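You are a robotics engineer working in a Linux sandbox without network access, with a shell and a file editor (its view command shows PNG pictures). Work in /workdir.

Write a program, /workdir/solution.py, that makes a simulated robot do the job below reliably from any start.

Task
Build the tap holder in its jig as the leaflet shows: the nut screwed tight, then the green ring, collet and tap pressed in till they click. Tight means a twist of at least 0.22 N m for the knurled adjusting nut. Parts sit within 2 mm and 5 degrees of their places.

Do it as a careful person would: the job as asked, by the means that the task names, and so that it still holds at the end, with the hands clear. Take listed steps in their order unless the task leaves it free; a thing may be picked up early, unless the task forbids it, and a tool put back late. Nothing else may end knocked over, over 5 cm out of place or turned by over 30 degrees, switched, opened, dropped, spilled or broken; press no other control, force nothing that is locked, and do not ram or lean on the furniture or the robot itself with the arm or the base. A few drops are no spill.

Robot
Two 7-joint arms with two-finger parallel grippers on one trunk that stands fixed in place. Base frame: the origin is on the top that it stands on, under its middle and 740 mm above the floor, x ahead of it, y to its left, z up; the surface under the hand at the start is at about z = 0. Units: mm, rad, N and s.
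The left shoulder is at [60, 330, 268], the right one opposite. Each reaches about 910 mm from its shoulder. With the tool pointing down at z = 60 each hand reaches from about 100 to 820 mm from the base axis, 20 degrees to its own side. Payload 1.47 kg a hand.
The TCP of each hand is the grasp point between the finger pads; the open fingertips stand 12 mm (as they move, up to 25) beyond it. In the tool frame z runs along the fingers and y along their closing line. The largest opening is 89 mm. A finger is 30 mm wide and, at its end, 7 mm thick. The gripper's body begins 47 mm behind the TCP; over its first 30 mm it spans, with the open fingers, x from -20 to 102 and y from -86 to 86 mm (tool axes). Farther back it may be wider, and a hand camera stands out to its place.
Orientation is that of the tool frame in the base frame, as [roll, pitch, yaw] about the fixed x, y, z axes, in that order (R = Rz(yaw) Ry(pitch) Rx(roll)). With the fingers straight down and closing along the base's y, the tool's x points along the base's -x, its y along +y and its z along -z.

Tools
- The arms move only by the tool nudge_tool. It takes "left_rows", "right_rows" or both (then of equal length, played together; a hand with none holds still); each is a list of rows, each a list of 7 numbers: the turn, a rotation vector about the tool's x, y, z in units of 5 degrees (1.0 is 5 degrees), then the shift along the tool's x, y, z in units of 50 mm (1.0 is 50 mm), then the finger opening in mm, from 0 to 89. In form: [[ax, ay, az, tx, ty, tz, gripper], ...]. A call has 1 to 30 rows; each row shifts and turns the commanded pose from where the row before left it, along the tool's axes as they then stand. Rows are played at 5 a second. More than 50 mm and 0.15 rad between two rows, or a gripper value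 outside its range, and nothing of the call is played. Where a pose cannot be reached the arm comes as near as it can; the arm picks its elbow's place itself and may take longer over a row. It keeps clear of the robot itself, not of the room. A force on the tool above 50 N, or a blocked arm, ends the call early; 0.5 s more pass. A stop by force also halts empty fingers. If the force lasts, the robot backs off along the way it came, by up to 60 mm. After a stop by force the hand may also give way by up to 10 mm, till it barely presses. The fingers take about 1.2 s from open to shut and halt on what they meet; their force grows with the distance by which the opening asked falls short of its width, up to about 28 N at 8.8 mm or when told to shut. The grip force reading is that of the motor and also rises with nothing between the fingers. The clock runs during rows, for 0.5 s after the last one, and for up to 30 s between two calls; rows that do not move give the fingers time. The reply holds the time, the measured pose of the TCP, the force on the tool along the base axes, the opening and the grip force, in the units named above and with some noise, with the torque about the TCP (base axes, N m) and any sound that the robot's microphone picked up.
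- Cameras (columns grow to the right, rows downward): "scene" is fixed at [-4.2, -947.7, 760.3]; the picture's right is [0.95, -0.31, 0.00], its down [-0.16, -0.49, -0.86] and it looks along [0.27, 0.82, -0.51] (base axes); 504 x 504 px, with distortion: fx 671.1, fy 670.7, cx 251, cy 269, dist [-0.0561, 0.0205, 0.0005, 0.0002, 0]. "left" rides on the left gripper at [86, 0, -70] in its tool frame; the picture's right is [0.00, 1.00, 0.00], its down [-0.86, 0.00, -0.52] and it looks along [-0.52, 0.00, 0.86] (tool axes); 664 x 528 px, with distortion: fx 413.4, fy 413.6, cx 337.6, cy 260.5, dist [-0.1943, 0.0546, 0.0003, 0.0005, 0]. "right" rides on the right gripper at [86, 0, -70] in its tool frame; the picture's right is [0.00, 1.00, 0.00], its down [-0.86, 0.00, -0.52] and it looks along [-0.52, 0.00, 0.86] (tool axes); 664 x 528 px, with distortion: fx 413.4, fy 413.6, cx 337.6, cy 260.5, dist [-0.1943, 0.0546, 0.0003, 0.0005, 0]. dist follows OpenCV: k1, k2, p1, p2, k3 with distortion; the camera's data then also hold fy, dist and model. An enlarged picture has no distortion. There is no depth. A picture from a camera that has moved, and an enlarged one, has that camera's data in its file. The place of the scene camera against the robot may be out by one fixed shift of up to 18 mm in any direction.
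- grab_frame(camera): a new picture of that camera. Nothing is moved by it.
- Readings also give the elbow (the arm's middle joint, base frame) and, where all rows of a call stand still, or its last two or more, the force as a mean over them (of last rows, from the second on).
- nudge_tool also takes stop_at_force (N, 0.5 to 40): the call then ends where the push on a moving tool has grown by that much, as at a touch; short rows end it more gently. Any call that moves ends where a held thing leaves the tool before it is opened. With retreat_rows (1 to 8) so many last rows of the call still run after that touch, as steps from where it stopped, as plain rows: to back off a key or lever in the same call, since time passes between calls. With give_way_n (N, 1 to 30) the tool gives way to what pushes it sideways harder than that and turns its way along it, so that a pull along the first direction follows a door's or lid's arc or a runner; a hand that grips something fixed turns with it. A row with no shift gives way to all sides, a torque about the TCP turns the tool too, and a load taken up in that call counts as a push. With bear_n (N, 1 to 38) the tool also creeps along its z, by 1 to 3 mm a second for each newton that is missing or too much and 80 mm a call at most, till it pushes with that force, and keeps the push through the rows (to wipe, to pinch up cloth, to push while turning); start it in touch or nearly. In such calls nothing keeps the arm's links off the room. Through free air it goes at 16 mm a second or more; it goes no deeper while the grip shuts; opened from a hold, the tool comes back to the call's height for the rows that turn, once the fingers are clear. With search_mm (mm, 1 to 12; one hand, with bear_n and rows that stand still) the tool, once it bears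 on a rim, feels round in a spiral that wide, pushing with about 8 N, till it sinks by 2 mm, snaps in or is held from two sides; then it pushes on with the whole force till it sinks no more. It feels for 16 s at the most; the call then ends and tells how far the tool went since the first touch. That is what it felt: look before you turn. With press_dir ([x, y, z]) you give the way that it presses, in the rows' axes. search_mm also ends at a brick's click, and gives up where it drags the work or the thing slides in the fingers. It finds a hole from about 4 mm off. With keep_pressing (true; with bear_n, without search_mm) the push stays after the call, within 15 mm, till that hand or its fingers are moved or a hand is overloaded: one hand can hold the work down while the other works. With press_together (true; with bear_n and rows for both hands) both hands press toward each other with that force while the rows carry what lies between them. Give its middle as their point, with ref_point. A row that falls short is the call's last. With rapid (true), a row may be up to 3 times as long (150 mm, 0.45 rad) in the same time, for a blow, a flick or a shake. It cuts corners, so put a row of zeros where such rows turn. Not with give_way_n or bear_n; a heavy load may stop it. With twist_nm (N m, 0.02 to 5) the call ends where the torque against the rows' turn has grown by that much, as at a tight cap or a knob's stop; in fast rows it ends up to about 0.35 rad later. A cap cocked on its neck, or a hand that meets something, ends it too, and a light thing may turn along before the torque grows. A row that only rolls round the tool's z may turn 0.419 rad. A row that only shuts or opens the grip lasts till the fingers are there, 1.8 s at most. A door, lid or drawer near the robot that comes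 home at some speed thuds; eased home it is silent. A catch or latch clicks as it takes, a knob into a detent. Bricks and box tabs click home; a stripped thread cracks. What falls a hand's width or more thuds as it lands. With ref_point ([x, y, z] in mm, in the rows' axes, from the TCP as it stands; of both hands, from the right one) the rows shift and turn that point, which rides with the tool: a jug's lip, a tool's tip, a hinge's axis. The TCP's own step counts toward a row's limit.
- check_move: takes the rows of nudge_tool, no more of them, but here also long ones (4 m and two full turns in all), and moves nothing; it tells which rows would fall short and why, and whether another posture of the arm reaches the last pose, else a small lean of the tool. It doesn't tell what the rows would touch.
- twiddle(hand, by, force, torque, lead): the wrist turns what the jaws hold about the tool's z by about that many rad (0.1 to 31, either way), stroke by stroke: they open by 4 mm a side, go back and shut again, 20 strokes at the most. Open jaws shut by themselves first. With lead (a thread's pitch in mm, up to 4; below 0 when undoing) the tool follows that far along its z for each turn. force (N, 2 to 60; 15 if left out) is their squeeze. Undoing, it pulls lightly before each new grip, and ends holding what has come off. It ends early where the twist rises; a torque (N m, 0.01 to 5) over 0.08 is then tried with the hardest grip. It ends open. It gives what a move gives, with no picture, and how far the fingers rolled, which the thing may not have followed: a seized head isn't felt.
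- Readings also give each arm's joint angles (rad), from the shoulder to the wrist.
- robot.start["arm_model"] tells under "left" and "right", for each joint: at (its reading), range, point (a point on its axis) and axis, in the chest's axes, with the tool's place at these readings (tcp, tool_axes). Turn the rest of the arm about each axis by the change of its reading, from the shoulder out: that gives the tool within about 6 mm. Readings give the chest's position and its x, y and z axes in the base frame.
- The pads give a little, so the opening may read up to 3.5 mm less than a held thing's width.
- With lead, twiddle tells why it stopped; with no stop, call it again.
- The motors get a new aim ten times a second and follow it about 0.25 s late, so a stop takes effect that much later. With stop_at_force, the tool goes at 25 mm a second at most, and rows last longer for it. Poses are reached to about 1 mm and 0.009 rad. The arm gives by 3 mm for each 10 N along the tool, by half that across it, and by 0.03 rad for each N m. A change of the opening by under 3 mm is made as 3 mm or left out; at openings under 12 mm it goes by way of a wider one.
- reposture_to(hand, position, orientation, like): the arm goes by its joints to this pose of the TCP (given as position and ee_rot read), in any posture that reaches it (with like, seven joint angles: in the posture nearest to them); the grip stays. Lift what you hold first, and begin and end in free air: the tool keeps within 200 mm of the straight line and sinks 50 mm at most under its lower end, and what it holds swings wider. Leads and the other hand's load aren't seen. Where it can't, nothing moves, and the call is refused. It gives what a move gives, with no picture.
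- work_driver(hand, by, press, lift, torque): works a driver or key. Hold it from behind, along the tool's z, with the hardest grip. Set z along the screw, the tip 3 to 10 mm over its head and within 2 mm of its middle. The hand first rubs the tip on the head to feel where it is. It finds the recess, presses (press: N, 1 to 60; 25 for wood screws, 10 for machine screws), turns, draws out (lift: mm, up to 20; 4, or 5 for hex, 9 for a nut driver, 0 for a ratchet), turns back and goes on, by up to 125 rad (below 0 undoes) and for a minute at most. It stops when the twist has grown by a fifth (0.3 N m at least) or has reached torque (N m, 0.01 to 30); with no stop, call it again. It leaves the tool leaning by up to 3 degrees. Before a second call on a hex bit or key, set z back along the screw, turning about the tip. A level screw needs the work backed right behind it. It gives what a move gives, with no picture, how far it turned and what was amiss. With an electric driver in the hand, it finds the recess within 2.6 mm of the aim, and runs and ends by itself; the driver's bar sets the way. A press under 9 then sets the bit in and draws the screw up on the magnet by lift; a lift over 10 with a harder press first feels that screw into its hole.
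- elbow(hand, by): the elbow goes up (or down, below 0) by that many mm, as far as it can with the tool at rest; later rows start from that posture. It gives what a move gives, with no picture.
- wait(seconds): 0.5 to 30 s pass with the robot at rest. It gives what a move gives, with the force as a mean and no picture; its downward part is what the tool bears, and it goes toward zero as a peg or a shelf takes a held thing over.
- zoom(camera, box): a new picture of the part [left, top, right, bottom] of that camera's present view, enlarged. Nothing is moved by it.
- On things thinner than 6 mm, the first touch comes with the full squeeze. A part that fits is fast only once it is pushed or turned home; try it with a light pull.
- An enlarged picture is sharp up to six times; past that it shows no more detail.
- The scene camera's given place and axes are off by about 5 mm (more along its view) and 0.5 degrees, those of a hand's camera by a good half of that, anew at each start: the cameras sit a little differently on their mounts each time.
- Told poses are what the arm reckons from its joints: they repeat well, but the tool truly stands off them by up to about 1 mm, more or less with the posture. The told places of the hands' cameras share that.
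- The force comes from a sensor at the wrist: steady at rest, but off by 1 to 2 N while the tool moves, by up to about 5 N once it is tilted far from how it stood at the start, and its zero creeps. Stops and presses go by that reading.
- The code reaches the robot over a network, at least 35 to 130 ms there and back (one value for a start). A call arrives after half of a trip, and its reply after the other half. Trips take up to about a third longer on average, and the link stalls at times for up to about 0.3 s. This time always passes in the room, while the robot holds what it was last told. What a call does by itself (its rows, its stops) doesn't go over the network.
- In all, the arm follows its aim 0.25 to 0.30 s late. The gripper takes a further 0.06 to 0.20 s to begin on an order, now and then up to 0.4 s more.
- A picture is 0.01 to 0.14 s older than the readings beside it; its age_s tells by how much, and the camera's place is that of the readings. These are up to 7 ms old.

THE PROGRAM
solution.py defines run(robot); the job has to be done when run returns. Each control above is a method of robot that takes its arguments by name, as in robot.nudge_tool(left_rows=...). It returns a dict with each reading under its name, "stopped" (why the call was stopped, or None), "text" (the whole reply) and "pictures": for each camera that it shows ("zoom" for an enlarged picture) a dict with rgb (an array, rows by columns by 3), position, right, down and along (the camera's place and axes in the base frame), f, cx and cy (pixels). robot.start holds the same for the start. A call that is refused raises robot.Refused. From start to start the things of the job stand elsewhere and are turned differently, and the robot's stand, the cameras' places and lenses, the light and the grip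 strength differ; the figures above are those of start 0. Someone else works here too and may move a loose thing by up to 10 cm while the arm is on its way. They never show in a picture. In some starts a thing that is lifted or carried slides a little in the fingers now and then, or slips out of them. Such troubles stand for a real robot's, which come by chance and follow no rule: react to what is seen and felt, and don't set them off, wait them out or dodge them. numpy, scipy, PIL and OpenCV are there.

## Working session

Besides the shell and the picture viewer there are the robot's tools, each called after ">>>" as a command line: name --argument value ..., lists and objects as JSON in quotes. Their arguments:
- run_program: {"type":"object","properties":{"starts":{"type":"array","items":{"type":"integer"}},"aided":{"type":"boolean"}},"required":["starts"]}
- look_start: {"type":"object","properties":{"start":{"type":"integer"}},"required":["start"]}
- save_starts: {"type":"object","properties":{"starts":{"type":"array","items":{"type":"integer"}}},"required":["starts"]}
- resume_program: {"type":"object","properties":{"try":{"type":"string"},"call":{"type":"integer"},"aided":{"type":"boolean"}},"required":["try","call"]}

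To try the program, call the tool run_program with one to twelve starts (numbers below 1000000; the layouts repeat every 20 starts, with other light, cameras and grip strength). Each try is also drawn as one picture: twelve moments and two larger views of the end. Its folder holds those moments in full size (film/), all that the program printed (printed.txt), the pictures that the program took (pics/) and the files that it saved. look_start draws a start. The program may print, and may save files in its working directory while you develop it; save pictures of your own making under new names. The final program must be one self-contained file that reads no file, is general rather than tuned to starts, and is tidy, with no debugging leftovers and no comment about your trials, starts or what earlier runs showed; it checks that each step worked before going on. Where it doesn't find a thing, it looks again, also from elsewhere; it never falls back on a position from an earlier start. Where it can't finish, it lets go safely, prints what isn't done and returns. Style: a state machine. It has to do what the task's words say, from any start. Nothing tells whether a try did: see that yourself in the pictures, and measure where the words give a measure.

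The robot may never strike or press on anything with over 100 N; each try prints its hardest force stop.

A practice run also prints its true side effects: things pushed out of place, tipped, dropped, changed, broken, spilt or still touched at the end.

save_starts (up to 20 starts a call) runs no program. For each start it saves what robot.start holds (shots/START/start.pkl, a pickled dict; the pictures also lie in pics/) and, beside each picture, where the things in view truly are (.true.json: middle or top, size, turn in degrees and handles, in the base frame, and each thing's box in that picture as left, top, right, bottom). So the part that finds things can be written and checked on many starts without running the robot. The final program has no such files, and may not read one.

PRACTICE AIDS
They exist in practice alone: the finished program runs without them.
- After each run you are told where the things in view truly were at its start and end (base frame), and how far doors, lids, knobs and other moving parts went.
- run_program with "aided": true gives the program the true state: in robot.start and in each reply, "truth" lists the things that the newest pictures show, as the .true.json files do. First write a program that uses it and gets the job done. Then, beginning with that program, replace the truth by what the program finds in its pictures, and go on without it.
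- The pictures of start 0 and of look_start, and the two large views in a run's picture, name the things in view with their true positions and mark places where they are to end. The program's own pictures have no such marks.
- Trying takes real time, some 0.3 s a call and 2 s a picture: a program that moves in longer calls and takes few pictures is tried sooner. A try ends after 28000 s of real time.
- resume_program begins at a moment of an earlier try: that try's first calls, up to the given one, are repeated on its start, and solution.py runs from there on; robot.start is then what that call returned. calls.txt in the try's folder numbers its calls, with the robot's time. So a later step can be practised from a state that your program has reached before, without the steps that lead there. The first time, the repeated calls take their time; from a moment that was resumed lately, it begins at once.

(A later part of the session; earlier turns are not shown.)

```bash
cd /workdir && cat src/50* src/55*
```

```text
# ---------------------------------------------------------------- the bench

TABLE = np.array([400.0, 0, 0])
FAR_EDGE = 600.0    # of the work area; beyond it the bench holds things of its own

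# How far a pose may be out, in three shifts and three turns.
ROUGH = np.array([3, 3, 3, 0.15, 0.15, 0.15])
CLOSE = np.array([2, 2, 0.7, 0.02, 0.02, 0.02])
SLIDING = np.array([10, 10, 0, 0, 0, 0.1])


def attitudes_of(kind, lean, grain):
    """The ways in which a part may rest at this lean, with its mark at the origin; and the mark's height."""
    R = turn(Y, deg(lean))
    count = 1 + int(np.sin(deg(lean)) * np.pi * kind.shape.size / grain / (3.2 if kind.is_ring else 2))
    turned = turn(Z, np.arange(count) * 2 * np.pi / count) @ R
    return frame(turned, -turned @ Z * kind.mark), -((kind.shape.cloud(4.0) - Z * kind.mark) @ R[2]).min()


def best_of(things):
    return max(things, key=lambda thing: thing.quality, default=None)


class Bench:
    """What is known of the things on the table."""

    def __init__(self):
        self.furniture = {TRUNK: Thing(TRUNK, np.eye(4))}
        self.loose, self.built, self.false_leads, self.bumps = [], [], [], []

    def things(self, but=None):
        return [thing for thing in (*self.furniture.values(), *self.loose, *self.built) if thing is not but]

    def near(self, place, radius, but=None):
        return [thing for thing in self.things(but)
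                if np.linalg.norm((thing.cloud(12.0) - place)[:, :2], axis=1).min() < radius]

    def cloud(self, step, but=None):
        return np.vstack([thing.cloud(step) for thing in self.things(but)])

    def sightings(self, kind):
        return [thing for thing in self.loose if thing.shape is kind.shape]

    def place_furniture(self, views, shape, look, yaws, reach, grain):
        """Finds a piece of furniture: where it last stood, or else anywhere by the way it looks at first."""
        def fitted(model, pose):
            return best_of(align([view], model, pose, SLIDING, grain * 1.3)
                           for view in showing(views, apply(pose, model.middle)) or views)

        best = fitted(shape, self.furniture[shape].pose) if shape in self.furniture else None
        if not is_sure(best):
            places = TABLE + grid(span(*reach, grain), span(-480, 480, grain), [0])
            places = places[np.any([view.shows(places) & (view.tinted(MAT, places, 30) < 0.3) for view in views], 0)]
            scored = search(views, look, [flat(0, 0, 0, yaw) for yaw in yaws], places, grain)
            best = best_of(fitted(look, pose) for pose in best_few(look, scored, 6))
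        if is_sure(best):
            self.furniture[shape] = Thing(shape, best.pose, best.outline, best.colour)

    def find_furniture(self, overhead, ahead):
        self.place_furniture(ahead, LEAFLET, LEAFLET, span(-2.7, -0.45, 0.05), (0, 380), 9)
        if JIG not in self.furniture:
            self.place_furniture(overhead, JIG, JIG, span(-np.pi / 2, np.pi / 2, 0.13)[1:], (-280, 200), 5)
        for each in BOARDS:
            self.place_furniture(overhead, each.bare, each.full, span(-np.pi, np.pi, 0.1)[1:], (-280, 200), 7)
        return len(self.furniture) == 3 + len(BOARDS)

    def ground(self, around, reach, grain, but=None):
        """The places round a point on which a part may rest."""
        places = around * (1, 1, 0) + grid(span(-reach[0], reach[0], grain), span(-reach[1], reach[1], grain), [0])
        cloud, levels = self.cloud(8.0, but), [places]
        for height in (10, 20, 38):
            support = KDTree(cloud[abs(cloud[:, 2] - height) < 1.5] * (1, 1, 0))
            levels.append(places[support.query(places, distance_upper_bound=10)[0] < 10] + Z * height)
        on_axis = places[np.linalg.norm(places - self.furniture[JIG].pose[:3, 3], axis=1) < 7]
        return np.vstack(levels + [on_axis + Z * height for height in span(15, 125, grain)])

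    def clashes(self, thing, others):
        """Whether the thing would take up the room of the table or of one of the others."""
        core = apply(thing.pose, thing.shape.core())
        inside = core[:, 2] < -1
        for other in others:
            if np.linalg.norm(other.centre - thing.centre) < 0.7 * (other.shape.size + thing.shape.size):
                inside |= other.shape.contains(apply(np.linalg.inv(other.pose), core))
        return inside.mean() > 0.25

    def candidates(self, kind, views, ground, grain, others):
        """The poses on the ground that go best with the views, each after its score."""
        scored = []
        for lean in kind.leans:
            attitudes, height = attitudes_of(kind, lean, grain)
            places = ground + Z * height
            places = places[np.any([view.tinted(kind.colour, places, 0.35 * kind.width) > 0.15 for view in views], 0)]
            unlikely = 0.15 * ramp(lean, 30, 60) if kind.is_ring else 0
            scored += [(score - unlikely, pose) for score, pose in search(views, kind.shape, attitudes, places, grain)]
        scored.sort(key=lambda s: -s[0])
        return list(islice((s for s in scored if not self.clashes(Thing(kind.shape, s[1]), others)), 150))

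    def is_new(self, kind, place):
        return all(np.linalg.norm((place - thing.centre)[:2]) > 30 for thing in self.sightings(kind))

    def at_station(self, kind, views):
        """A part of this kind that stands at its place on a board."""
        poses = [self.furniture[each.bare].pose @ flat(*place) for each in BOARDS if each.bare in self.furniture
                 for owner, place in each.stations if owner is kind]
        best = best_of(align(showing(views, pose[:3, 3]), kind.shape, pose, CLOSE, 3.0)
                       for pose in poses if self.is_new(kind, pose[:3, 3]) and self.doubt(pose[:3, 3]) < 0.2)
        return best if best and best.outline > 0.3 and best.colour > 0.4 else None

    def doubt(self, place):
        """What speaks against a part being at the place: looks there that were in vain, and a far reach."""
        in_vain = sum(np.linalg.norm((place - other)[:2]) < 30 for other in self.false_leads)
        return 0.15 * in_vain + 0.12 * ramp(max(place[0], abs(place[1])), FAR_EDGE - 80, FAR_EDGE - 20)

    def spot(self, kind, views):
        """The likeliest sign of a part of this kind among what the known things don't account for."""
        others = self.things()
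        fresh = [view.apart_from(others, kind.colour) for view in views]
        ground = self.ground(TABLE, (330, 740), 2.5)
        scored = self.candidates(kind, fresh, ground[ground[:, 0] < FAR_EDGE], 2.5, others)
        things = [(score, Thing(kind.shape, pose)) for score, pose in scored if score > 0.35]
        things = [(score - self.doubt(t.centre), t) for score, t in things if self.is_new(kind, t.centre)]
        fits = [align(showing(views, apply(pose, kind.shape.middle)), kind.shape, pose, ROUGH, 3.5)
                for pose in best_few(kind.shape, [(score, t.pose) for score, t in things], 12)]
        best = best_of(fit for fit in fits if is_sure(fit) and fit.outline - self.doubt(fit.centre) > 0.55)
        score, lead = max(things, key=lambda s: s[0], default=(0, None))
        return best or (lead if score > (0.35 if kind.colour == SHINY else 0.5) else None)

    def take_stock(self, views, wanted):
        """Notes where those of the wanted parts seem to be whose places aren't known."""
        for find in (self.at_station, self.spot):
            for kind in PLAINEST_FIRST:
                for _ in range(wanted.count(kind) - len(self.sightings(kind))):
                    lead = find(kind, views)
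                    self.loose += [lead] if lead else []

    def make_out(self, lead, views, reach):
        """Puts the exact pose of a part in place of the lead, from close views; gives None if it isn't there."""
        kind = KIND_OF[lead.shape]
        others = [thing for thing in self.near(lead.centre, reach + 60, lead)
                  if thing not in self.loose or is_sure(thing)]
        ground = self.ground(lead.centre, [reach + kind.shape.size / 4] * 2, 2.0, lead)
        scored = self.candidates(kind, [view.with_streaks() for view in views], ground, 2.0, others)
        fits = [align(views, kind.shape, pose, ROUGH, 3.0) for pose in (lead.pose, *best_few(kind.shape, scored, 10))]
        best = max((fit for fit in fits if not self.clashes(fit, others)), default=None,
                   key=lambda fit: fit.quality - 0.004 * np.linalg.norm(fit.centre - lead.centre))
        best = best and align(views, kind.shape, best.pose, ROUGH, 1.5, screens=others)
        if not is_sure(best):
            return None
        self.loose[self.loose.index(lead)] = best
        return best


# ---------------------------------------------------------------- planning

YAWS = deg(np.arange(0, 360, 30))
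LEANS = 12, 18, 25, 33, 39, 45, 55, 65, 77, 90, 103, 115, 130, 145      # between fingers and part, in degrees
STEEPEST = deg(62)      # of the fingers from upright
TRAVEL_HEIGHTS = 200, 270, 340, 420


def aimed(target, distance, yaw, pitch):
    """The tool's pose at which its camera looks at the target from that far."""
    R = pointing_down(yaw, pitch)
    return frame(R, target - R @ apply(LENS, Z * distance))


def least(tool, blocks, direction=Z):
    """How far in the direction the hindmost corner lies of blocks that ride on the tool."""
    along = direction @ tool[:3, :3]
    return direction @ tool[:3, 3] + np.minimum(blocks[0] * along, blocks[1] * along).sum(-1).min()


def lean_of(hold):
    """The angle between the fingers and the axis of the part in them."""
    return angle_between(hold[:3, 2], -Z)


def can_insert(kind, grip, hold):
    return grip is kind.grips[0] and lean_of(hold) < deg(63 if kind is TAP else 32 if kind.is_ring else 21)


def can_stand(kind, grip, hold):
    """Whether the part stands by itself, and the hand keeps clear of the table when it stands it there."""
    clearance = least(np.linalg.inv(hold), bulk(grip.width + 14, grip.width))
    return kind is not TAP and lean_of(hold) < STEEPEST and clearance > 3


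@cache
def holds(kind, grip):
    """The ways to hold a part by a grip: their costs, and the part's poses in the tool frame."""
    line, found = np.outer(np.linspace(grip.low, grip.high, 15), Z) - grip.middle, []
    for lean in deg([sign * a for a in LEANS for sign in (1, -1)] + [0]):
        R = turn(Y, lean) @ DOWN
        for aside, depth in grid((0, 5, -5, 10, -10), np.arange(-12, 21, 2.0 if kind in (BODY, COLLET) else 1.0)):
            contact = line @ R.T + (aside, 0, -depth)
            inset = np.min([15 - abs(contact[:, 0]), -contact[:, 2], contact[:, 2] + 38], 0)
            cover = min(ramp(inset, 0, 3 if kind.is_ring else 6).mean() * max((grip.high - grip.low) / 22, 1), 1)
            if cover < (0.06 if kind is TAP else 0.15):
                continue
            hold = frame(R, (aside, 0, tip_depth(grip.width) - depth) - R @ grip.middle)
            if can_insert(kind, grip, hold):
                cost = abs(lean) * 4 + 0.3 * max(-least(np.linalg.inv(hold), bulk(grip.width)) - 1, 0)
            else:
                cost = (7 if can_stand(kind, grip, hold) else 14) + 3 * kind.grips.index(grip)
            found.append((cost + 8 * (1 - cover) + 0.04 * abs(aside) + 0.01 * depth, hold))
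    return [np.array(column) for column in zip(*found)]


@dataclass
class Grasp:
    cost: float
    tool: np.ndarray
    grip: Grip
    hold: np.ndarray
    opening: float
    room: float


class Planner:
    """Finds poses and ways for one hand, and the part that it may hold, clear of the things on the bench."""

    def __init__(self, hand, bench, load=None):
        self.hand, self.bench, self.blocks = hand, bench, bulk(hand.opening)
        self.handy_spot = TABLE + Y * hand.side * 240
        if load is not None:
            low, high = bulk(round(hand.width))
            self.blocks = np.vstack([low, load.min(0)]), np.vstack([high, load.max(0)])

    @staticmethod
    def room(tool, blocks, cloud, table=True):
        """How far the blocks, which ride on the tool, stay from the cloud, the table and the back of the bench."""
        low, high = blocks
        points = (cloud - tool[:3, 3]) @ tool[:3, :3]
        points = points[((points > low.min(0) - 25) & (points < high.max(0) + 25)).all(1)]
        gaps = np.maximum(low[:, None] - points, points - high[:, None]).max(2)
        return min(gaps.min(initial=25), least(tool, blocks) if table else 25, FAR_EDGE + 120 + least(tool, blocks, -X))

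    def forearm_is_clear(self, q):
        leaflet = self.bench.furniture.get(LEAFLET)
        points = self.hand.arm.forearm(q)
        return leaflet is None or np.linalg.norm(leaflet.cloud(30.0)[:, None] - points, axis=-1).min() > 70

    def strain(self, tool):
        """How awkward the pose is for the arm."""
        q, strain = self.hand.arm.posture(tool)
        if q is None or not self.forearm_is_clear(q):
            return np.inf
        bumps = sum(np.linalg.norm((tool[:3, 3] - bump)[:2]) < 80 for bump in self.bench.bumps)
        return strain + 0.15 * abs(q - self.hand.q).max() + 20 * bumps

    def cramp(self, tool, blocks):
        """The cost of coming so near to the robot's fixed parts that the arm might refuse."""
        return 0.04 * max(14 - self.room(tool, blocks, TRUNK.cloud(9.0), table=False), 0) ** 2

    def travel(self, goal):
        """Takes the hand up, over by its joints, and down to a pose; tells whether there was a way."""
        hand, arm, cloud = self.hand, self.hand.arm, self.bench.cloud(12.0)

        def is_clear(first, last):
            return all(self.room(arm.tool(q), self.blocks, cloud) > 12 and self.forearm_is_clear(q)
                       for q in np.linspace(first, last, 24)[1:-1])

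        at_goal = arm.posture(goal)[0]
        for height in TRAVEL_HEIGHTS if LEAFLET in self.bench.furniture else TRAVEL_HEIGHTS[-1:]:
            start, end = raised(hand.aim, height), raised(goal, height)
            first, last = arm.posture(start, hand.q)[0], arm.posture(end, at_goal)[0]
            reachable = all(len(arm.postures(T)) for T in (end, *between(end, goal, 50, 1)))
            if reachable and is_clear(hand.q if first is None else first, last):
                if not hand.is_at(start, 3):
                    hand.move(start, must_reach=False)
                if is_clear(hand.q, last) and hand.reposture(end, last):
                    if hand.is_at(goal, 1.5) or hand.can_move(goal) and hand.move(goal, must_reach=False):
                        return True
                    break
        return False

    def glide(self, goal):
        """Takes the hand to a pose in straight lines, as low as is safe; tells whether there was such a way."""
        hand, cloud = self.hand, self.bench.cloud(8.0)
        for height in hand.aim[2, 3] + np.array([0, 40, 80, 130, 190]):
            way = raised(hand.aim, height), raised(goal, height), goal
            if all(self.room(T, self.blocks, cloud) > 14 for T in between(*way[:2], 20, 0.2)):
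                return hand.can_move(*way) and hand.move(*way, step=30.0, must_reach=False)
        return False

    def travel_to_any(self, options):
        """Takes the empty hand to one of the poses, each given after a cost, that it reaches with ease."""
        cloud, blocks = self.bench.cloud(12.0), bulk(WIDE_OPEN, 0.0)
        rated = [(cost + self.strain(T), T) for cost, T in options if self.room(T, blocks, cloud) > 14]
        return any(self.travel(T) for cost, T in sorted(rated, key=lambda r: r[0])[:5] if cost < np.inf)

    def go_to_see(self, thing, distance, earlier, best_pitch=0):
        """Takes the camera to a slanting view of the thing, from another side than the earlier views."""
        options, probes = [], some(20, thing.cloud(8.0))[0]
        screens = self.bench.near(thing.centre, 150, thing)
        for yaw, pitch in grid(YAWS, best_pitch + deg([0, -12, 12])):
            T = aimed(thing.centre, distance, yaw, pitch)
            eye = apply(T, LENS[:3, 3])
            apart = min([angle_between(eye - thing.centre, view.eye - thing.centre) for view in earlier] + [1])
            hidden = sum(screen.hides(probes, eye).mean() for screen in screens)
            options.append((8 * max(0.62 - apart, 0) + 4 * hidden + 2 * abs(pitch - best_pitch), T))
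        return self.travel_to_any(options)

    def carry(self, options):
        """Takes the held part to one of the poses of the tool, each given after a cost."""
        hand, cloud = self.hand, self.bench.cloud(8.0)
        rated = [(cost + self.strain(T) + self.cramp(T, self.blocks) + 0.3 * angle_from(hand.aim, T), T)
                 for cost, T in options if self.room(T, self.blocks, cloud) > 6]
        return any(angle_between(hand.aim[:3, 2], T[:3, 2]) < deg(35) and self.glide(T) or self.travel(T)
                   for cost, T in sorted(rated, key=lambda r: r[0])[:8] if cost < np.inf)

    def grasp(self, part, failed):
        """The best way to take hold of a part as it lies, by choice unlike the tool's poses that have failed."""
        kind, axis, best = KIND_OF[part.shape], part.axis, None
        axis = -axis if kind.is_ring and axis[2] < 0 else axis
        axis = Z if axis[2] > np.cos(deg(7)) else axis
        R = turn(Z, heading(axis)) @ turn(Y, angle_between(axis, Z))
        pose = frame(R, part.centre - axis * part.shape.middle[2])
        pose = shifted(pose, Z * max(-Thing(part.shape, pose).cloud(4.0)[:, 2].min(), 0))
        fine, coarse = self.bench.cloud(4.0, part), self.bench.cloud(12.0, part)
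        cloud = np.vstack([fine[np.linalg.norm(fine - part.centre, axis=1) < 55 + part.shape.size / 2],
                           coarse[np.linalg.norm(coarse - part.centre, axis=1) < 350]])
        for grip in kind.grips:
            best = self.better_grasp(best, kind, grip, pose, cloud, failed)
        return best

    def better_grasp(self, best, kind, grip, pose, cloud, failed):
        """The best grasp by this grip of a part in the pose, if that beats the best one so far."""
        own, strains = kind.shape.cloud(4.0), {}
        cloud = np.vstack([cloud, apply(pose, own[np.hypot(*own.T[:2]) > grip.width / 2 + 1])])
        costs, poses = holds(kind, grip)
        tools = pose @ frame(turn(Z, deg(np.arange(0, 360, 10))), np.zeros((36, 3)))[:, None] @ np.linalg.inv(poses)
        tilts, rolls = np.arccos(np.clip(-tools[..., 2, 2], -1, 1)), abs(tools[..., 2, 1])
        costs = np.where(tilts < STEEPEST, costs + tilts ** 2 + 4 * rolls, np.inf)
        for tool in failed:
            costs += 5 * (np.einsum("...ij,ij->...", tools[..., :3, :3], tool[:3, :3]) > 1 + 2 * np.cos(deg(20)))
        for i, j in zip(*np.unravel_index(np.argsort(costs, None), costs.shape)):
            tool, to_beat = tools[i, j], best.cost - 0.05 if best else np.inf
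            if costs[i, j] >= to_beat:
                break
            if least(tool, bulk(grip.width + 7, grip.width)) < 2.5:
                continue
            attitude = i, round(poses[j][0, 2], 3), poses[j][2, 2] > 0
            if attitude not in strains:
                strains[attitude] = 0.6 * self.strain(tool)
            for spare, extra in (5, 6), (7, 1.5), (16, 0):
                cost, (low, high) = costs[i, j] + strains[attitude] + extra, bulk(grip.width + spare, grip.width)
                if cost < to_beat:
                    room = self.room(tool, (low, high), cloud)
                    if room < 1.2:
                        break
                    cost += 8 * max(2.3 - room, 0) + 0.4 * max(7 - self.room(tool, (low, high - 5 * Z), cloud), 0)
                    cost += self.cramp(tool, (low, high))
                    if cost < to_beat:
                        best, to_beat = Grasp(cost, tool, grip, poses[j], grip.width + spare, room), cost
        return best

    def way_out(self, part):
        """A level shift that takes a low part to where it has room and is easy to reach; None if there is none."""
        own, cloud = part.cloud(8.0), self.bench.cloud(4.0, part)
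        walls = KDTree(cloud[cloud[:, 2] > own[:, 2].min() + 2, :2])
        ways = np.array([45 * level(angle) for angle in deg(np.arange(0, 360, 10))])
        room = np.array([[walls.query((own + way * share)[:, :2])[0].min() for share in (0.15, 0.3, 0.6, 1)]
                         for way in ways])
        best = (np.log(room.clip(0, 25) + 1).sum(1) + 0.5 * unit(ways) @ unit(self.handy_spot - part.centre)).argmax()
        return ways[best] if own[:, 2].min() < 12 and own[:, 2].max() < 55 and room[best, -1] > 4 else None

    def resting_places(self, kind, grip, hold):
        """Poses of the tool, each after a cost, that put the held part on a free spot from which it is
        nearer to going in: standing if the hand can do that, else lying where it can be taken from its top."""
        hand, standing = self.hand, can_stand(kind, grip, hold)
        lean = 0 if standing else max(lean_of(hold) - STEEPEST, 0) if kind.is_ring else deg(76 if kind is BODY else 90)
        up = hold[:3, :3].T @ -Z
        R = turn(Y, lean) @ turn(Z, np.pi - heading(up)) if lean else np.eye(3)
        height = -((kind.shape.cloud(4.0) - kind.shape.middle) @ R[2]).min()
        spots = grid(span(230, 480, 25), hand.side * span(-40, 460, 25), [0])
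        free = KDTree(self.bench.cloud(8.0) * (1, 1, 0)).query(spots)[0] - kind.shape.size / 2
        costs = np.linalg.norm(spots - self.handy_spot, axis=1) / 200 - np.minimum(free, 90) / 30
        options = []
        for _ in range(4):
            spot, cost = spots[costs.argmin()], costs.min()
            costs[np.linalg.norm(spots - spot, axis=1) < 70] = np.inf
            for yaw in YAWS:
                pose = frame(turn(Z, yaw) @ R, spot + Z * height) @ frame(p=-kind.shape.middle)
                tool = pose @ np.linalg.inv(hold)
                if lean and not kind.is_ring:
                    regrasp = frame(turn(Z, yaw) @ pointing_down(0, -deg(50)), spot + Z * 40)
                    if self.room(regrasp, bulk(kind.width + 16), self.bench.cloud(12.0)) > 5:
                        options.append((cost + self.strain(regrasp), tool))
                elif self.room(tool, bulk(grip.width + 14), self.bench.cloud(12.0), table=False) > 8:
                    options.append((cost, tool))
        return options
```

```bash
cd /workdir && cat src/40* src/20*
```

```text
# ---------------------------------------------------------------- arms

DOWN = np.diag([-1.0, 1.0, -1.0])
WIDE_OPEN = 89.0


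def pointing_down(yaw, pitch=0.0):
    """Tool axes with the fingers down; a positive pitch tips the hand toward its camera's side."""
    return turn(Z, yaw) @ DOWN @ turn(Y, -pitch)


def tip_depth(opening):
    """How far the fingertips stand beyond the TCP."""
    return np.interp(opening, [0, 12, 22, 35, 44, 55, 70, 89], [24.6, 25.4, 25.5, 24.9, 23.9, 22.3, 19, 12.4])


def fingers(opening, closed=None):
    """Blocks round the fingers in the tool frame, with all they sweep when they shut to `closed`."""
    closed = opening if closed is None else closed
    tip, inner, outer = tip_depth(closed), closed / 2, opening / 2
    root, knuckle = tip_depth(opening) - 40, 51 + 0.4 * opening
    blocks = [((-15.5, 15.5), (inner, outer + 7), (root, tip)),
              ((-9.5, 9.5), (outer, outer + 13), (root - 5, tip - 9)),
              ((-10, 10), (outer + 3, (outer + 13 + knuckle) / 2), (-70, root + 4)),
              ((-10, 10), (outer + 3, knuckle), (-90, root - 14))]
    return [Box(DARK, x, np.multiply(y, side), z) for x, y, z in blocks for side in (1, -1)]


PALM = [Box(PALE, (-24, 24), (-50, 50), (-90, -47)), Box(PALE, (-38, 38), (-50, 50), (-150, -90)),
        Box(PALE, (-45, 45), (-45, 45), (-290, -150)), Box(DARK, (-58, -30), (-18, 18), (-122, -82)),
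        Box(DARK, (70, 112), (-15, 15), (-104, -62)), Box(DARK, (30, 95), (-15, 15), (-130, -90))]


@cache
def bulk(opening, closed=None):
    """The low and high corners of the hand's blocks, with the fingertips cut short and room round the rest."""
    low, high = np.array([(block.low, block.high) for block in fingers(opening, closed) + PALM]).transpose(1, 0, 2)
    high[:2, 2] -= 2
    margin = np.repeat([0, 1, 2, 3, 6], [2, 2, 2, 2, len(PALM)])[:, None]
    return low - margin, high + margin


def angle_about(axis, u, v):
    return np.arctan2(np.cross(u, v) @ axis, (u * v).sum(-1) - (u @ axis) * (v @ axis))


def two_turns(a, b, u, v, sign):
    """Angles s and t with turn(a, s) turn(b, t) u = v, for axes square to each other."""
    along_a, along_b = v @ a, u @ b
    with np.errstate(invalid="ignore"):
        across = sign * np.sqrt((u * u).sum(-1) - along_a ** 2 - along_b ** 2)
    between = along_a[:, None] * a + along_b[:, None] * b + across[:, None] * np.cross(a, b)
    return angle_about(a, between, v), angle_about(b, u, between)


class Arm:
    """The kinematics of one arm."""

    def __init__(self, model, chest):
        self.at, self.range = np.array(model["at"]), np.array(model["range"])
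        self.point, self.axis = np.array(model["point"]) + chest, unit(model["axis"])
        axes = Rotation.from_matrix(np.array(model["tool_axes"]).T).as_matrix()
        self.home = frame(axes, np.array(model["tcp"]) + chest)

    def joint(self, i, angle):
        R = turn(self.axis[i], angle)
        return frame(R, self.point[i] - R @ self.point[i])

    def link(self, q, last):
        T = np.eye(4)
        for i in range(last + 1):
            T = T @ self.joint(i, q[..., i] - self.at[i])
        return T

    def tool(self, q):
        return self.link(q, 6) @ self.home

    def forearm(self, q):
        """Points from the elbow to the wrist."""
        return apply(self.link(q, 3), np.linspace(self.point[3], self.point[4], 8))

    def postures(self, T):
        """Joint angles that give the tool's pose with the wrist bent forward, over the last joint's range."""
        axis, shoulder, elbow, wrist = self.axis, self.point[1], self.point[3], self.point[4]
        rolls = np.arange(*self.range[6], 0.05) - self.at[6]
        t7, s4, s5, s1 = grid(rolls, (1, -1), (1, -1), (1, -1)).T
        G = T @ np.linalg.inv(self.home) @ self.joint(6, -t7)
        reach = np.linalg.norm(apply(G, wrist) - shoulder, axis=1)
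        upper, fore = np.linalg.norm(shoulder - elbow), np.linalg.norm(wrist - elbow)
        cos = (upper ** 2 + fore ** 2 - reach ** 2) / (2 * upper * fore)
        t4 = angle_about(axis[3], wrist - elbow, shoulder - elbow) + s4 * np.arccos(np.clip(cos, -1, 1))
        t5, t6 = two_turns(axis[4], axis[5], apply(np.linalg.inv(G), shoulder) - wrist,
                           apply(self.joint(3, -t4), shoulder) - wrist, s5)
        solved = (abs(cos) < 0.99) & np.isfinite(t5)
        if not solved.any():
            return np.zeros((0, 7))
        G, t4, t5, t6, t7, s1 = (a[solved] for a in (G, t4, t5, t6, t7, s1))
        R = (G @ self.joint(5, -t6) @ self.joint(4, -t5) @ self.joint(3, -t4))[:, :3, :3]
        t1, t2 = np.nan_to_num(two_turns(axis[0], axis[1], np.tile(axis[2], (len(R), 1)), R @ axis[2], s1))
        t3 = angle_about(axis[2], axis[1], turn(axis[1], -t2) @ turn(axis[0], -t1) @ R @ axis[1])
        middle = self.range.mean(1)
        q = wrap(np.stack([t1, t2, t3, t4, t5, t6, t7], 1) + self.at - middle) + middle
        return q[((q > self.range[:, 0] + 0.05) & (q < self.range[:, 1] - 0.05)).all(1) & (q[:, 5] > 0)]

    def posture(self, T, like=None):
        """The easiest joint angles for a pose, with the elbow up, and how strained they are."""
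        q = self.postures(T)
        if not len(q):
            return None, np.inf
        room = np.minimum(q - self.range[:, 0], self.range[:, 1] - q)
        strain = (q ** 2 @ (0.15, 0, 0.6, 0, 0.3, 0, 0.03) + (np.maximum(0.35 - room, 0) ** 2).sum(1) * 12
                  + np.maximum(480 - apply(self.link(q, 3), self.point[3])[:, 2], 0) / 120
                  + np.maximum(0.35 - q[:, 5], 0) * 3 + np.maximum(0.2 - room[:, 3], 0) * 25)
        best = (strain + (0 if like is None else 3 * ((q - like) ** 2).sum(1))).argmin()
        return q[best], strain[best]


class Trouble(Exception):
    """A move went wrong, or the held part has left the fingers."""


class Hand:
    """One arm with its gripper and camera."""

    def __init__(self, robot, name):
        self.robot, self.name, self.side = robot, name, 1 if name == "left" else -1
        self.arm = Arm(robot.start["arm_model"][name], np.array(robot.start["chest position"]))
        self.camera = Camera(robot.start["pictures"][name])
        self.sounds = ""
        self.read(robot.start)
        self.aim, self.opening, self.held_width = self.pose, WIDE_OPEN, None

    def read(self, reply):
        def own(key):
            return np.array(reply[f"{self.name}_{key}"], float)

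        self.pose = frame(Rotation.from_euler("xyz", own("ee_rot")).as_matrix(), own("position"))
        self.q, self.width, self.force = own("joint angles"), float(own("grip_width")), own("wrist_force")
        self.stopped = reply.get("stopped") or ""
        self.sounds += str(reply.get("heard") or "")

    def call(self, control, aim=None, **arguments):
        """Runs a control of the robot that is to end at `aim`."""
        self.read(getattr(self.robot, control)(**arguments))
        arrived = aim is not None and not self.stopped and self.is_at(aim, 2.5)
        self.aim = aim if arrived else self.pose
        if self.held_width is not None and self.width < self.held_width - 4:
            self.held_width = None
            raise Trouble("the part left the fingers")

    def is_at(self, T, within):
        return np.linalg.norm((T - self.pose)[:3, 3]) < within and angle_from(self.pose, T) < within / 80

    def rows(self, poses):
        return [[*(rotation_between(a, b) / deg(5)).tolist(), *((b - a)[:3, 3] @ a[:3, :3] / 50).tolist(), self.opening]
                for a, b in zip([self.aim, *poses], poses)]

    def way(self, goals, step, sweep):
        return [pose for a, b in zip([self.aim, *goals], goals) for pose in between(a, b, step, sweep)]

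    def play(self, poses, aim, **guard):
        self.call("nudge_tool", aim, **{f"{self.name}_rows": self.rows(poses)}, **guard)

    def move(self, *goals, step=40.0, sweep=0.14, must_reach=True, **guard):
        """Goes through the poses in straight lines; tells whether it got there without the guard stopping it."""
        poses = self.way(goals, step, sweep)
        for first in range(0, len(poses), 30):
            leg = poses[first:first + 30]
            self.play(leg, leg[-1], **guard)
            if self.stopped and not guard:
                raise Trouble(self.stopped)
            if self.stopped or not self.is_at(leg[-1], 12):
                if must_reach and not self.stopped:
                    raise Trouble("the arm fell short")
                return False
        return True

    def can_move(self, *goals):
        rows = self.rows(self.way(goals, 400.0, 1.0))
        return "fall short" not in self.robot.check_move(**{f"{self.name}_rows": rows})["text"]

    def shift(self, by, **how):
        return self.move(shifted(self.aim, by), **how)

    def advance(self, direction, distance, force=4.0, step=1.5):
        """Feels its way ahead till something stands firm; gives the distance that was left."""
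        end = self.pose[:3, 3] + direction * distance
        for _ in range(8):
            arrived = self.shift(direction * distance, step=step, stop_at_force=force)
            distance, before = (end - self.pose[:3, 3]) @ direction, distance
            if arrived or distance < 0.3 or distance > before - 0.6:
                break
        return distance

    def push_to_click(self, limit):
        """From a light touch, pushes down harder and harder till there is a click or the force is at the limit,
        then eases off. The arm yields sideways under load, so each step also steers it back."""
        start, rest, pushed = self.pose, self.force, np.zeros(3)
        while "snap" not in self.sounds and (self.force - rest)[2] < limit and pushed[2] > -40:
            by = ((start - self.pose)[:3, 3] + 0.2 * (self.force - rest)) * (1, 1, 0) - 2.5 * Z
            self.play([shifted(self.aim, np.clip(by, -2.5, 2.5))], None)
            if self.stopped:
                return
            pushed += np.clip(by, -2.5, 2.5)
        self.play(self.way([shifted(self.aim, -pushed)], 5.0, 1.0), None)

    def grip(self, opening):
        self.opening, self.held_width = float(min(opening, WIDE_OPEN)), None
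        self.move(self.aim)

    def reposture(self, T, q, may_split=True):
        """Goes to a pose by the joints, in two halves if need be; tells whether the arm found a way."""
        try:
            self.call("reposture_to", T, hand=self.name, position=T[:3, 3].tolist(), like=q.tolist(),
                      orientation=Rotation.from_matrix(T[:3, :3]).as_euler("xyz").tolist())
        except self.robot.Refused:
            half = (self.q + q) / 2
            return may_split and self.reposture(self.arm.tool(half), half, False) and self.reposture(T, q, False)
        if self.stopped:
            raise Trouble(self.stopped)
        return True

    def look(self, target=None, radius=None):
        """A picture of all that lies within the radius of the target, or of the whole view."""
        box = self.camera.box(self.pose, target, radius)
        picture = self.robot.zoom(camera=self.name, box=box)["pictures"]["zoom"]
        return View(picture, self.camera, self.pose, self.width)


# ---------------------------------------------------------------- the things of the job

MAT, PALE, STEEL, SHINY, DARK, COPPER, GOLD, RED, BLUE, GREEN = range(10)


@dataclass(frozen=True)
class Grip:
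    """A stretch of a part's axis where it may be gripped, and its width there."""
    low: float
    high: float
    width: float

    @property
    def middle(self):
        return Z * (self.low + self.high) / 2


@dataclass(frozen=True)
class Kind:
    """A sort of part. Its own z is its axis, from the end that goes in first."""
    name: str
    shape: Shape
    colour: int         # that marks it out
    mark: float         # where along its axis it has that colour
    grips: tuple        # the first is the one to fit it by; another serves to get it out of a tight spot
    leans: tuple        # the angles from upright, in degrees, at which it may lie about

    @property
    def width(self):
        return self.grips[0].width

    @property
    def is_ring(self):
        return self.shape.height < self.width / 2


def ring(name, colour, outer, top, chamfer=0.0, bottom=0.0, rough=0.16):
    inner, c = 11.95, chamfer
    corners = [(inner + c, bottom), (outer - c, bottom), (outer, bottom + c), (outer, top - c),
               (outer - c, top), (inner + c, top), (inner, top - c), (inner, bottom + c)]
    shape = Shape(Turned(colour, corners if c else corners[::2]), rough=rough)
    return Kind(name, shape, colour, top / 2, (Grip(0, top + bottom, 2 * outer),), (0, 14, 28, 42, 58, 74, 90))


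FRICTION_DISC = ring("friction disc", COPPER, 22.0, 3.9, chamfer=0.5)
DRIVE_RING = ring("drive ring", SHINY, 24.4, 9.1, rough=0.45)
PRESSURE_PLATE = ring("pressure plate", GOLD, 23.45, 4.9, chamfer=0.55)
WAVE_SPRING = ring("wave spring", BLUE, 21.0, 4.1, bottom=1.2, rough=0.3)
SLIP_WASHER = ring("slip washer", RED, 21.95, 2.9, chamfer=0.5)
NUT = ring("adjusting nut", DARK, 21.97, 12.0, rough=0.2)
GREEN_RING = ring("green ring", GREEN, 17.5, 9.8, chamfer=0.55)
BODY = Kind("holder body", Shape(
    Turned(SHINY, [(0, 0), (13.3, 0), (15.6, 1.9), (15.6, 31.2), (0, 31.2)]),
    Turned(DARK, [(0, 31.2), (24.4, 31.2), (24.4, 37.4), (23.8, 38), (0, 38)]),
    Turned(SHINY, [(0, 38), (11.65, 38), (11.65, 93.6), (10.4, 96), (8.9, 96), (8, 93.4), (8, 76), (0, 76)])),
    DARK, 35, (Grip(41, 93, 23.3), Grip(2, 30, 31.2)), (0, 16, 60, 74, 90, 103, 180))
COLLET = Kind("collet", Shape(
    Turned(SHINY, [(0, 0), (6.3, 0), (7.68, 2), (7.68, 17), (0, 17)]),
    Turned(SHINY, [(0, 17), (11, 17), (11, 28.5), (10.5, 29), (5.8, 29), (4.7, 27.9), (4.7, 17.5), (0, 17.5)])),
    SHINY, 16, (Grip(17, 29, 22.0), Grip(2, 16, 15.4)), (0, 25, 55, 77, 90, 115, 180))
TAP = Kind("tap", Shape(
    rod(SHINY, 4.5, 0, 57.9), Turned(GOLD, [(0, 57.9), (5.85, 57.9), (5.85, 83), (4.85, 85), (0, 85)])),
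    GOLD, 71, (Grip(58, 83, 11.7), Grip(15, 55, 9.0)), (0, 75, 89, 104))
PLAINEST_FIRST = [BODY, SLIP_WASHER, WAVE_SPRING, GREEN_RING, FRICTION_DISC, PRESSURE_PLATE, TAP, NUT, DRIVE_RING,
                  COLLET]
KIND_OF = {kind.shape: kind for kind in PLAINEST_FIRST}

SHAFT_END = Shape(Turned(SHINY, [(0, 70), (11.65, 70), *BODY.shape.solids[2].profile[2:]]))
JIG = Shape(
    Box(STEEL, (-45, 45), (-60, 60), (0, 9), blunt=5), Box(STEEL, (-44, 44), (-59, 59), (1, 10), blunt=5),
    Turned(STEEL, [(15.9, 10), (30, 10), (30, 37.4), (29.4, 38), (17.3, 38), (15.9, 36.6)]),
    *(rod(DARK, 5.35, 9, 10.2, (34 * x, 49 * y)) for x, y in grid((1, -1), (1, -1))),
    *(Box(DARK, (5.5 * x, 14.35 * x), (17.25 * y, 25.95 * y), (38, 46)) for x, y in grid((1, -1), (1, -1))))


@dataclass(frozen=True)
class Board:
    """A board's shape, bare and with its parts on it, and the places made for these."""
    bare: Shape
    full: Shape
    stations: list


def board(stations, *fixtures):
    pedestal = [(0, 10), (17, 10), (17, 20), (10.3, 20), (10.3, 25), (0, 25)]
    rings = [(kind, place[:2]) for kind, place in stations if kind.is_ring]
    solids = [Box(PALE, (-115, 115), (-75, 75), (0, 10), blunt=8), *fixtures]
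    solids += [Turned(STEEL, pedestal, at) for _, at in rings]
    stock = [Turned(kind.colour, kind.shape.solids[0].profile + (0, 20), at) for kind, at in rings]
    return Board(Shape(*solids), Shape(*solids, *stock), stations)


BOARDS = [
    board([(FRICTION_DISC, (-76, -38, 20)), (FRICTION_DISC, (-76, 38, 20)), (DRIVE_RING, (0, -38, 20)),
           (WAVE_SPRING, (0, 38, 20)), (SLIP_WASHER, (76, 38, 20))], tube(STEEL, 21.3, 17.7, 10, 20.7, (76, -38))),
    board([(NUT, (-76, -38, 20)), (PRESSURE_PLATE, (0, -38, 20)), (WAVE_SPRING, (76, -38, 20)), (TAP, (76, 38, 10))],
          rod(STEEL, 10.5, 10, 15, (-76, 38)), tube(STEEL, 13, 8.6, 10, 25, (0, 38)),
          tube(STEEL, 11, 5.6, 10, 31.5, (76, 38)))]
LEAFLET = Shape(Box(PALE, (-210, 210), (0, 301), (-11, 0), at=frame(turn(X, deg(60.2)), (0, -97.3, 5.5))),
                Box(PALE, (-210, 210), (0, 260), (0, 12), at=frame(turn(X, deg(100)), (0, 96, 0))), rough=1.5)
# The robot's fixed parts, with the room that it keeps round its arms' columns.
TRUNK = Shape(rod(PALE, 55, 0, 700), *(rod(PALE, 66, 0, 320, (60, y)) for y in (330, -330)))
```

```bash
cd /workdir && ls -la runs/040_start209 runs/040_start219 | head -40; cat runs/040_start209/printed.txt | tail -40; cat dev/lg.sh dev/sm.sh
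```

```text
runs/040_start209:
total 1260
drwxr-xr-x   2 agent agent    4096 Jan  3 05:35 .
drwxr-xr-x 118 agent agent    4096 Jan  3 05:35 ..
-rw-r--r--   1 agent agent   15135 Jan  1  1970 calls.txt
-rw-r--r--   1 agent agent 1073388 Jan  1  1970 film.png
-rw-r--r--   1 agent agent   78982 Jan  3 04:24 log.txt
-rw-r--r--   1 agent agent     563 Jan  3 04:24 printed.txt
-rw-r--r--   1 agent agent   99178 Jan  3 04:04 solution.py

runs/040_start219:
total 1252
drwxr-xr-x   2 agent agent    4096 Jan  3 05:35 .
drwxr-xr-x 118 agent agent    4096 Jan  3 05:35 ..
-rw-r--r--   1 agent agent   14684 Jan  1  1970 calls.txt
-rw-r--r--   1 agent agent 1066491 Jan  1  1970 film.png
-rw-r--r--   1 agent agent   80736 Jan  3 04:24 log.txt
-rw-r--r--   1 agent agent     249 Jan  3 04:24 printed.txt
-rw-r--r--   1 agent agent   99178 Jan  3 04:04 solution.py
the collet isn't where it seemed to be
the collet isn't where it seemed to be
the collet isn't where it seemed to be
the collet isn't where it seemed to be
the collet isn't where it seemed to be
the collet isn't where it seemed to be
the collet seems to have moved
the collet isn't where it seemed to be
the collet isn't where it seemed to be
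the collet isn't where it seemed to be
find: stopped (left hand): the force on the tool passed its limit at 98 N (the readings are from after the stop); the commanded pose is now the measured one
not fitted: collet, tap
#!/bin/bash
# lg.sh run 'from' 'to' : compact part of the log
f=$(ls -d /workdir/runs/$1* | head -1)/log.txt
sed -n "/$2/,/$3/p" $f | grep -v "^    look " | sed -e 's/stopped in row \([0-9]*\) ([a-z]* hand): the force.*/STOP\1/' -e "s/{'stop_at_force': \([0-9.]*\)}/f\1/" -e 's/ Tz -\?0\.0[0-4]\?\b//' -e 's/\[ */[/g' -e 's/  */ /g' -e 's/ nudge//' -e 's/ [0-9]*s \([lr]\) / \1 /' -e 's/ q7 -\?[0-9.]*//' | cut -c1-${W:-175} | head -${N:-200}
#!/bin/bash
# sm.sh run 'from' : states, fits and messages only
f=$(ls -d /workdir/runs/$1* | head -1)/log.txt
sed -n "/$2/,\$p" $f | grep -v "^    #\|^    look\|^      fit\|^        \|find_furn\|take_stock\|OFF" | sed -e 's/\[ */[/g' -e 's/  */ /g' -e 's/ real .*//' -e 's/ clock [0-9]*//' | cut -c1-${W:-140} | head -${N:-60}
```

```bash
cd /workdir && N=150 W=170 dev/sm.sh 040_start209 'green ring is home'; cat dev/tail.py
```

```text
 !! the green ring is home (-0.1 mm)
== FIND collet call 486 tries 1
 make_out None t1.3
 !! the collet isn't where it seemed to be
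 spot collet collet [422.4 643.6 15.9] ax[0.08 0.9 -0.42] (0.00 0.00) t3.0
== FIND collet call 506 tries 2
 make_out None t1.0
 !! the collet isn't where it seemed to be
== SURVEY collet call 515 tries 3
== TAKE_STOCK collet call 531 tries 3
 spot collet collet [540.1 611.3 13.5] ax[-0.09 0.81 0.57] (0.00 0.00) t4.2
== FIND collet call 531 tries 4
 make_out None t1.0
 !! the collet isn't where it seemed to be
 spot collet collet [317.4 641.1 15.9] ax[0.08 0.9 -0.42] (0.00 0.00) t3.0
== FIND collet call 546 tries 5
 make_out None t0.9
 !! the collet isn't where it seemed to be
== SURVEY collet call 555 tries 6
== TAKE_STOCK collet call 569 tries 6
 spot collet collet [220.6 618.9 11. ] ax[-0.4 -0.92 0. ] (0.00 0.00) t3.9
== FIND collet call 569 tries 7
 make_out None t1.0
 !! the collet isn't where it seemed to be
 spot collet collet [505.3 638.9 10.3] ax[-0.17 -0.96 0.22] (0.00 0.00) t3.3
== FIND collet call 584 tries 8
 make_out None t1.0
 !! the collet isn't where it seemed to be
== SURVEY collet call 593 tries 9
== TAKE_STOCK collet call 607 tries 9
 spot collet collet [436.5 -413.6 16.4] ax[1. 0.02 0.05] (0.56 0.50) t4.2
== FIND collet call 607 tries 10
 make_out collet [437.1 -416. 11.5] ax[1. -0.03 0. ] (0.76 0.35) t0.8
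== GRASP collet call 616 tries 10
 grasp [453.7 -416.5 32. ] r[0. -34.8 178.3] lean 55 hold [-13.8 0. 34.7] open 38 w 22 cost 10.7 t0.2
 !! the collet seems to have moved
== FIND collet call 623 tries 11
 make_out None t0.2
 !! the collet isn't where it seemed to be
 spot collet collet [532.5 -165.6 15.8] ax[0. 0.42 0.91] (0.00 0.00) t3.0
== FIND collet call 639 tries 12
 make_out None t1.0
 !! the collet isn't where it seemed to be
== SURVEY collet call 648 tries 13
== TAKE_STOCK collet call 662 tries 13
 spot collet collet [496. 605. 10.3] ax[0.97 0. 0.22] (0.00 0.00) t4.2
== FIND collet call 662 tries 14
 make_out None t0.9
 !! the collet isn't where it seemed to be
 !! find: stopped (left hand): the force on the tool passed its limit at 98 N (the readings are from after the stop); the commanded pose is now the measured one
== RECOVER collet call 678 tries 15
== FIND collet call 679 tries 16
== FINISH collet call 679 tries 17
 !! not fitted: collet, tap
mounts [(array([-2.05, 2.8 , 2.17]), array([-0.13, 0.01, -0.14])), (array([0.9 , 0.35, -1.33]), array([0. , -0.03, -0.02]))]


# ================= development only: logging and recording
import pickle, time, traceback
np.set_printoptions(precision=2, suppress=True, linewidth=200)
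LOG = open('log.txt', 'w', buffering=1)
_print = print
def print(*a):
    _print('  !!', *a, file=LOG)
    if 'is home' not in a[0]: _print(*a)
def log(*a):
    _print(*a, file=LOG)
REC = dict(views=[], fits=[])
CLOCK = [0.0]; TRUTH = {}
_look, _call, _align = Hand.look, Hand.call, align
def _short(T): return '%s r%s' % (T[:3, 3].round(1), np.degrees(Rotation.from_matrix(T[:3, :3] @ DOWN).as_euler('xyz')).round(1))
def look(self, *a):
    v = _look(self, *a); v.n = len(REC['views'])
    REC['views'].append(dict(picture=dict(v.picture, rgb=cv2.imencode('.png', v.rgb)[1]), hand=self.name, tool=v.tool, opening=v.opening, state=JOB.now, truth=self.robot.last.get('truth'), mount=self.camera.mount))
    log('    look', v.n, self.name); return v
Hand.look = look
def call(self, control, aim=None, **k):
    try: _call(self, control, aim, **k)
    finally:
        if aim is not None and not self.stopped:
            off = self.pose[:3, 3] - aim[:3, 3]; REC.setdefault('offs', []).append((self.name, self.robot.n, aim, self.pose, self.q, control, len(k.get(self.name + '_rows', [])), 'stop_at_force' in k))
            if np.linalg.norm(off) > 2.5: log('      OFF', off.round(1), 'q', self.q, repr(self.robot.last['text'][-200:]) if np.linalg.norm(off) > 3 else '')
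Hand.call = call
_vi = View.__init__
def vi(self, picture, *a):
    _vi(self, picture, *a); self.picture = picture
View.__init__ = vi
class Spy:
    def __init__(s, r): s.r = r; s.n = 0; s.last = {}; s.start = r.start; s.Refused = r.Refused
    def __getattr__(s, k):
        f = getattr(s.r, k)
        def g(**a):
            try: o = f(**a)
            except s.r.Refused as e:
                log('    REFUSED', k, str(e)[:150]); raise
            s.n += 1; s.last = o
            if k == 'check_move':
                if 'fall short' in o['text']: log('    check:', o['text'][:170])
            elif k != 'zoom':
                h = a.get('hand') or ('left' if 'left_rows' in a else 'right'); CLOCK[0] = o['clock']
                T = frame(Rotation.from_euler('xyz', o[h + '_ee_rot']).as_matrix(), o[h + '_position'])
                extra = {x: y for x, y in a.items() if not x.endswith('rows') and x not in ('hand', 'position', 'like', 'orientation')}
                more = ' | '.join(l for l in o['text'].split('\n') if not l.startswith(('clock', 'left', 'right', 'chest', 'stopped')))
                log('    #%d %.0fs %s %s n%d' % (s.n, o['clock'], h[0], k[:5], len(a.get(h + '_rows', []))), _short(T), 'w%.1f' % o[h + '_grip_width'], 'F', np.array(o[h + '_wrist_force']).round(1), 'Tz', o[h + '_torque'][2], 'q7 %.1f' % o[h + '_joint angles'][6], extra or '', (o['stopped'] or '')[:60], more[:150])
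            return o
        return g
def _wrap(cls, name, show):
    f = getattr(cls, name)
    def g(self, *a, **k):
        t = time.process_time(); r = f(self, *a, **k)
        log('   ', name, show(self, a, r), 't%.1f' % (time.process_time() - t)); return r
    setattr(cls, name, g)
def _th(t):
    if t is None: return 'None'
    n = KIND_OF[t.shape].name if t.shape in KIND_OF else 'size%d' % t.shape.size
    return '%s %s ax%s (%.2f %.2f)' % (n, t.centre.round(1), t.axis.round(2), t.outline, t.colour)
def _note(views, t):
    if t is not None: REC['fits'].append(([v.n for v in views], KIND_OF[t.shape].name if t.shape in KIND_OF else 'jig' if t.shape is JIG else 'shaft', t.pose, t.outline))
LASTFITS = []
def align(views, shape, pose, spread, reach, *a, **k):
    t = _align(views, shape, pose, spread, reach, *a, **k); LASTFITS.append(t)
    if k.get('screens') is not None and reach != 2.5:
        log('      fit', _th(t), 'moved', (t.centre - apply(pose, shape.middle)).round(2)); _note(views, t)
    return t
_wrap(Bench, 'make_out', lambda s, a, r: _th(r))
_wrap(Bench, 'spot', lambda s, a, r: a[0].name + ' ' + _th(r))
_wrap(Bench, 'take_stock', lambda s, a, r: '; '.join(_th(t) for t in s.loose if KIND_OF[t.shape] in a[1] and (t.outline < .6 or len(set(a[1])) == 1)))
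_wrap(Bench, 'find_furniture', lambda s, a, r: '\n        '.join([''] + [_th(t) + ' yaw %.1f' % np.degrees(heading(t.pose[:3, 0])) for t in s.furniture.values()]))
_wrap(Planner, 'grasp', lambda s, a, r: r and '%s lean %.0f hold %s open %.0f w %.0f cost %.1f' % (_short(r.tool), np.degrees(lean_of(r.hold)), r.hold[:3, 3].round(1), r.opening, r.grip.width, r.cost))
_wrap(Planner, 'carry', lambda s, a, r: r)
_mh = Job.measure_hold
def mh(self, view):
    old = self.hold; LASTFITS.clear(); _mh(self, view); _note([view], Thing(self.kind.shape, view.tool @ self.hold))
    log('    hold', self.hold[:3, 3].round(2), self.hold[:3, 2].round(3), 'was', old[:3, 3].round(2), old[:3, 2].round(3), np.array([t.outline for t in LASTFITS]))
Job.measure_hold = mh
_lu = Job.line_up
def lu(self):
    _lu(self); t = best_of(LASTFITS[-5:]); log('    mouth', _th(t), np.array([t.outline for t in LASTFITS[-5:]])); REC['fits'].append(([len(REC['views']) - 1], 'jig' if t.shape is JIG else 'shaft' if t.shape is SHAFT_END else 'collet', t.pose, t.outline))
Job.line_up = lu
for _s in State:
    if _s is not State.END:
        def _mk(f, nm):
            def g(self):
                self.now = nm + ' ' + (self.kind.name if self.steps else '')
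                log('==', self.now, 'call', self.robot.n, 'clock %.0f' % CLOCK[0], 'tries', self.tries, 'real %.0f cpu %.0f' % (time.time() - T0, time.process_time()))
                REC.setdefault('marks', {})[self.robot.n] = _snapshot(self, nm)
                if STOP(self, nm): return State.END
                return f(self)
            return g
        setattr(Job, _s.name.lower(), _mk(getattr(Job, _s.name.lower()), _s.name))
SHAPES = [k.shape for k in PLAINEST_FIRST] + [JIG, LEAFLET, TRUNK] + [b.bare for b in BOARDS]
def _snapshot(j, nm):
    th = lambda t: (SHAPES.index(t.shape), t.pose, t.outline, t.colour)
    return dict(state=nm, steps=len(j.steps), hand=j.hands.index(j.hand), parked=[j.hands.index(h) for h in j.parked], hold=j.hold, axis=j.axis, grip=j.kind.grips.index(j.grip) if j.steps and j.grip in j.kind.grips else 0, part=j.bench.loose.index(j.part) if j.part in j.bench.loose else None,
                furniture=[th(t) for t in j.bench.furniture.values()], loose=[th(t) for t in j.bench.loose], built=[th(t) for t in j.bench.built],
                hands=[dict(aim=h.aim, opening=h.opening, held_width=h.held_width, sounds=h.sounds, mount=h.camera.mount) for h in j.hands])
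def STOP(job, state): return False
RESUME = None
T0 = time.time()
#OPTIONS
def run(robot):
    global JOB
    spy = Spy(robot); first = None
    if RESUME:
        R = pickle.loads(RESUME); spy.start = dict(robot.start, pictures=R['start']); spy.n = R['call']
    REC['start'] = {h: spy.start['pictures'][h] for h in ('left', 'right')}; REC['model'] = {k: v for k, v in spy.start.items() if k != 'pictures'}
    JOB = j = Job(spy)
    if RESUME:
        S = R['mark']; th = lambda t: Thing(SHAPES[t[0]], *t[1:])
        j.steps = LEAFLET_STEPS[-S['steps']:]; j.hand = j.hands[S['hand']]; j.parked = [j.hands[i] for i in S['parked']]; j.hold, j.axis = S["hold"], S["axis"]; j.grip = j.kind.grips[S.get("grip", 0)]; j.calibrated = list(j.hands); j.surveys = 1
        j.bench.furniture = {SHAPES[t[0]]: th(t) for t in S['furniture']}; j.bench.loose = list(map(th, S['loose'])); j.bench.built = list(map(th, S['built']))
        j.part = None if S['part'] is None else j.bench.loose[S['part']]
        for h, d in zip(j.hands, S['hands']): h.camera.mount = d.pop('mount'); h.__dict__.update(d)
        real = Job.survey; done = []
        def once(self):
            if done: return real(self)
            done.append(1); return State[S['state']]
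        Job.survey = once
    try: j.run()
    except Exception:
        log(traceback.format_exc()); _print(traceback.format_exc()[-600:])
    REC['mounts'] = {h.name: h.camera.mount for h in j.hands}; log('mounts', [(h.camera.mount[:3, 3], np.degrees(rotation_between(np.eye(4), h.camera.mount))) for h in j.hands])
    pickle.dump(REC, open('rec.pkl', 'wb'))
```

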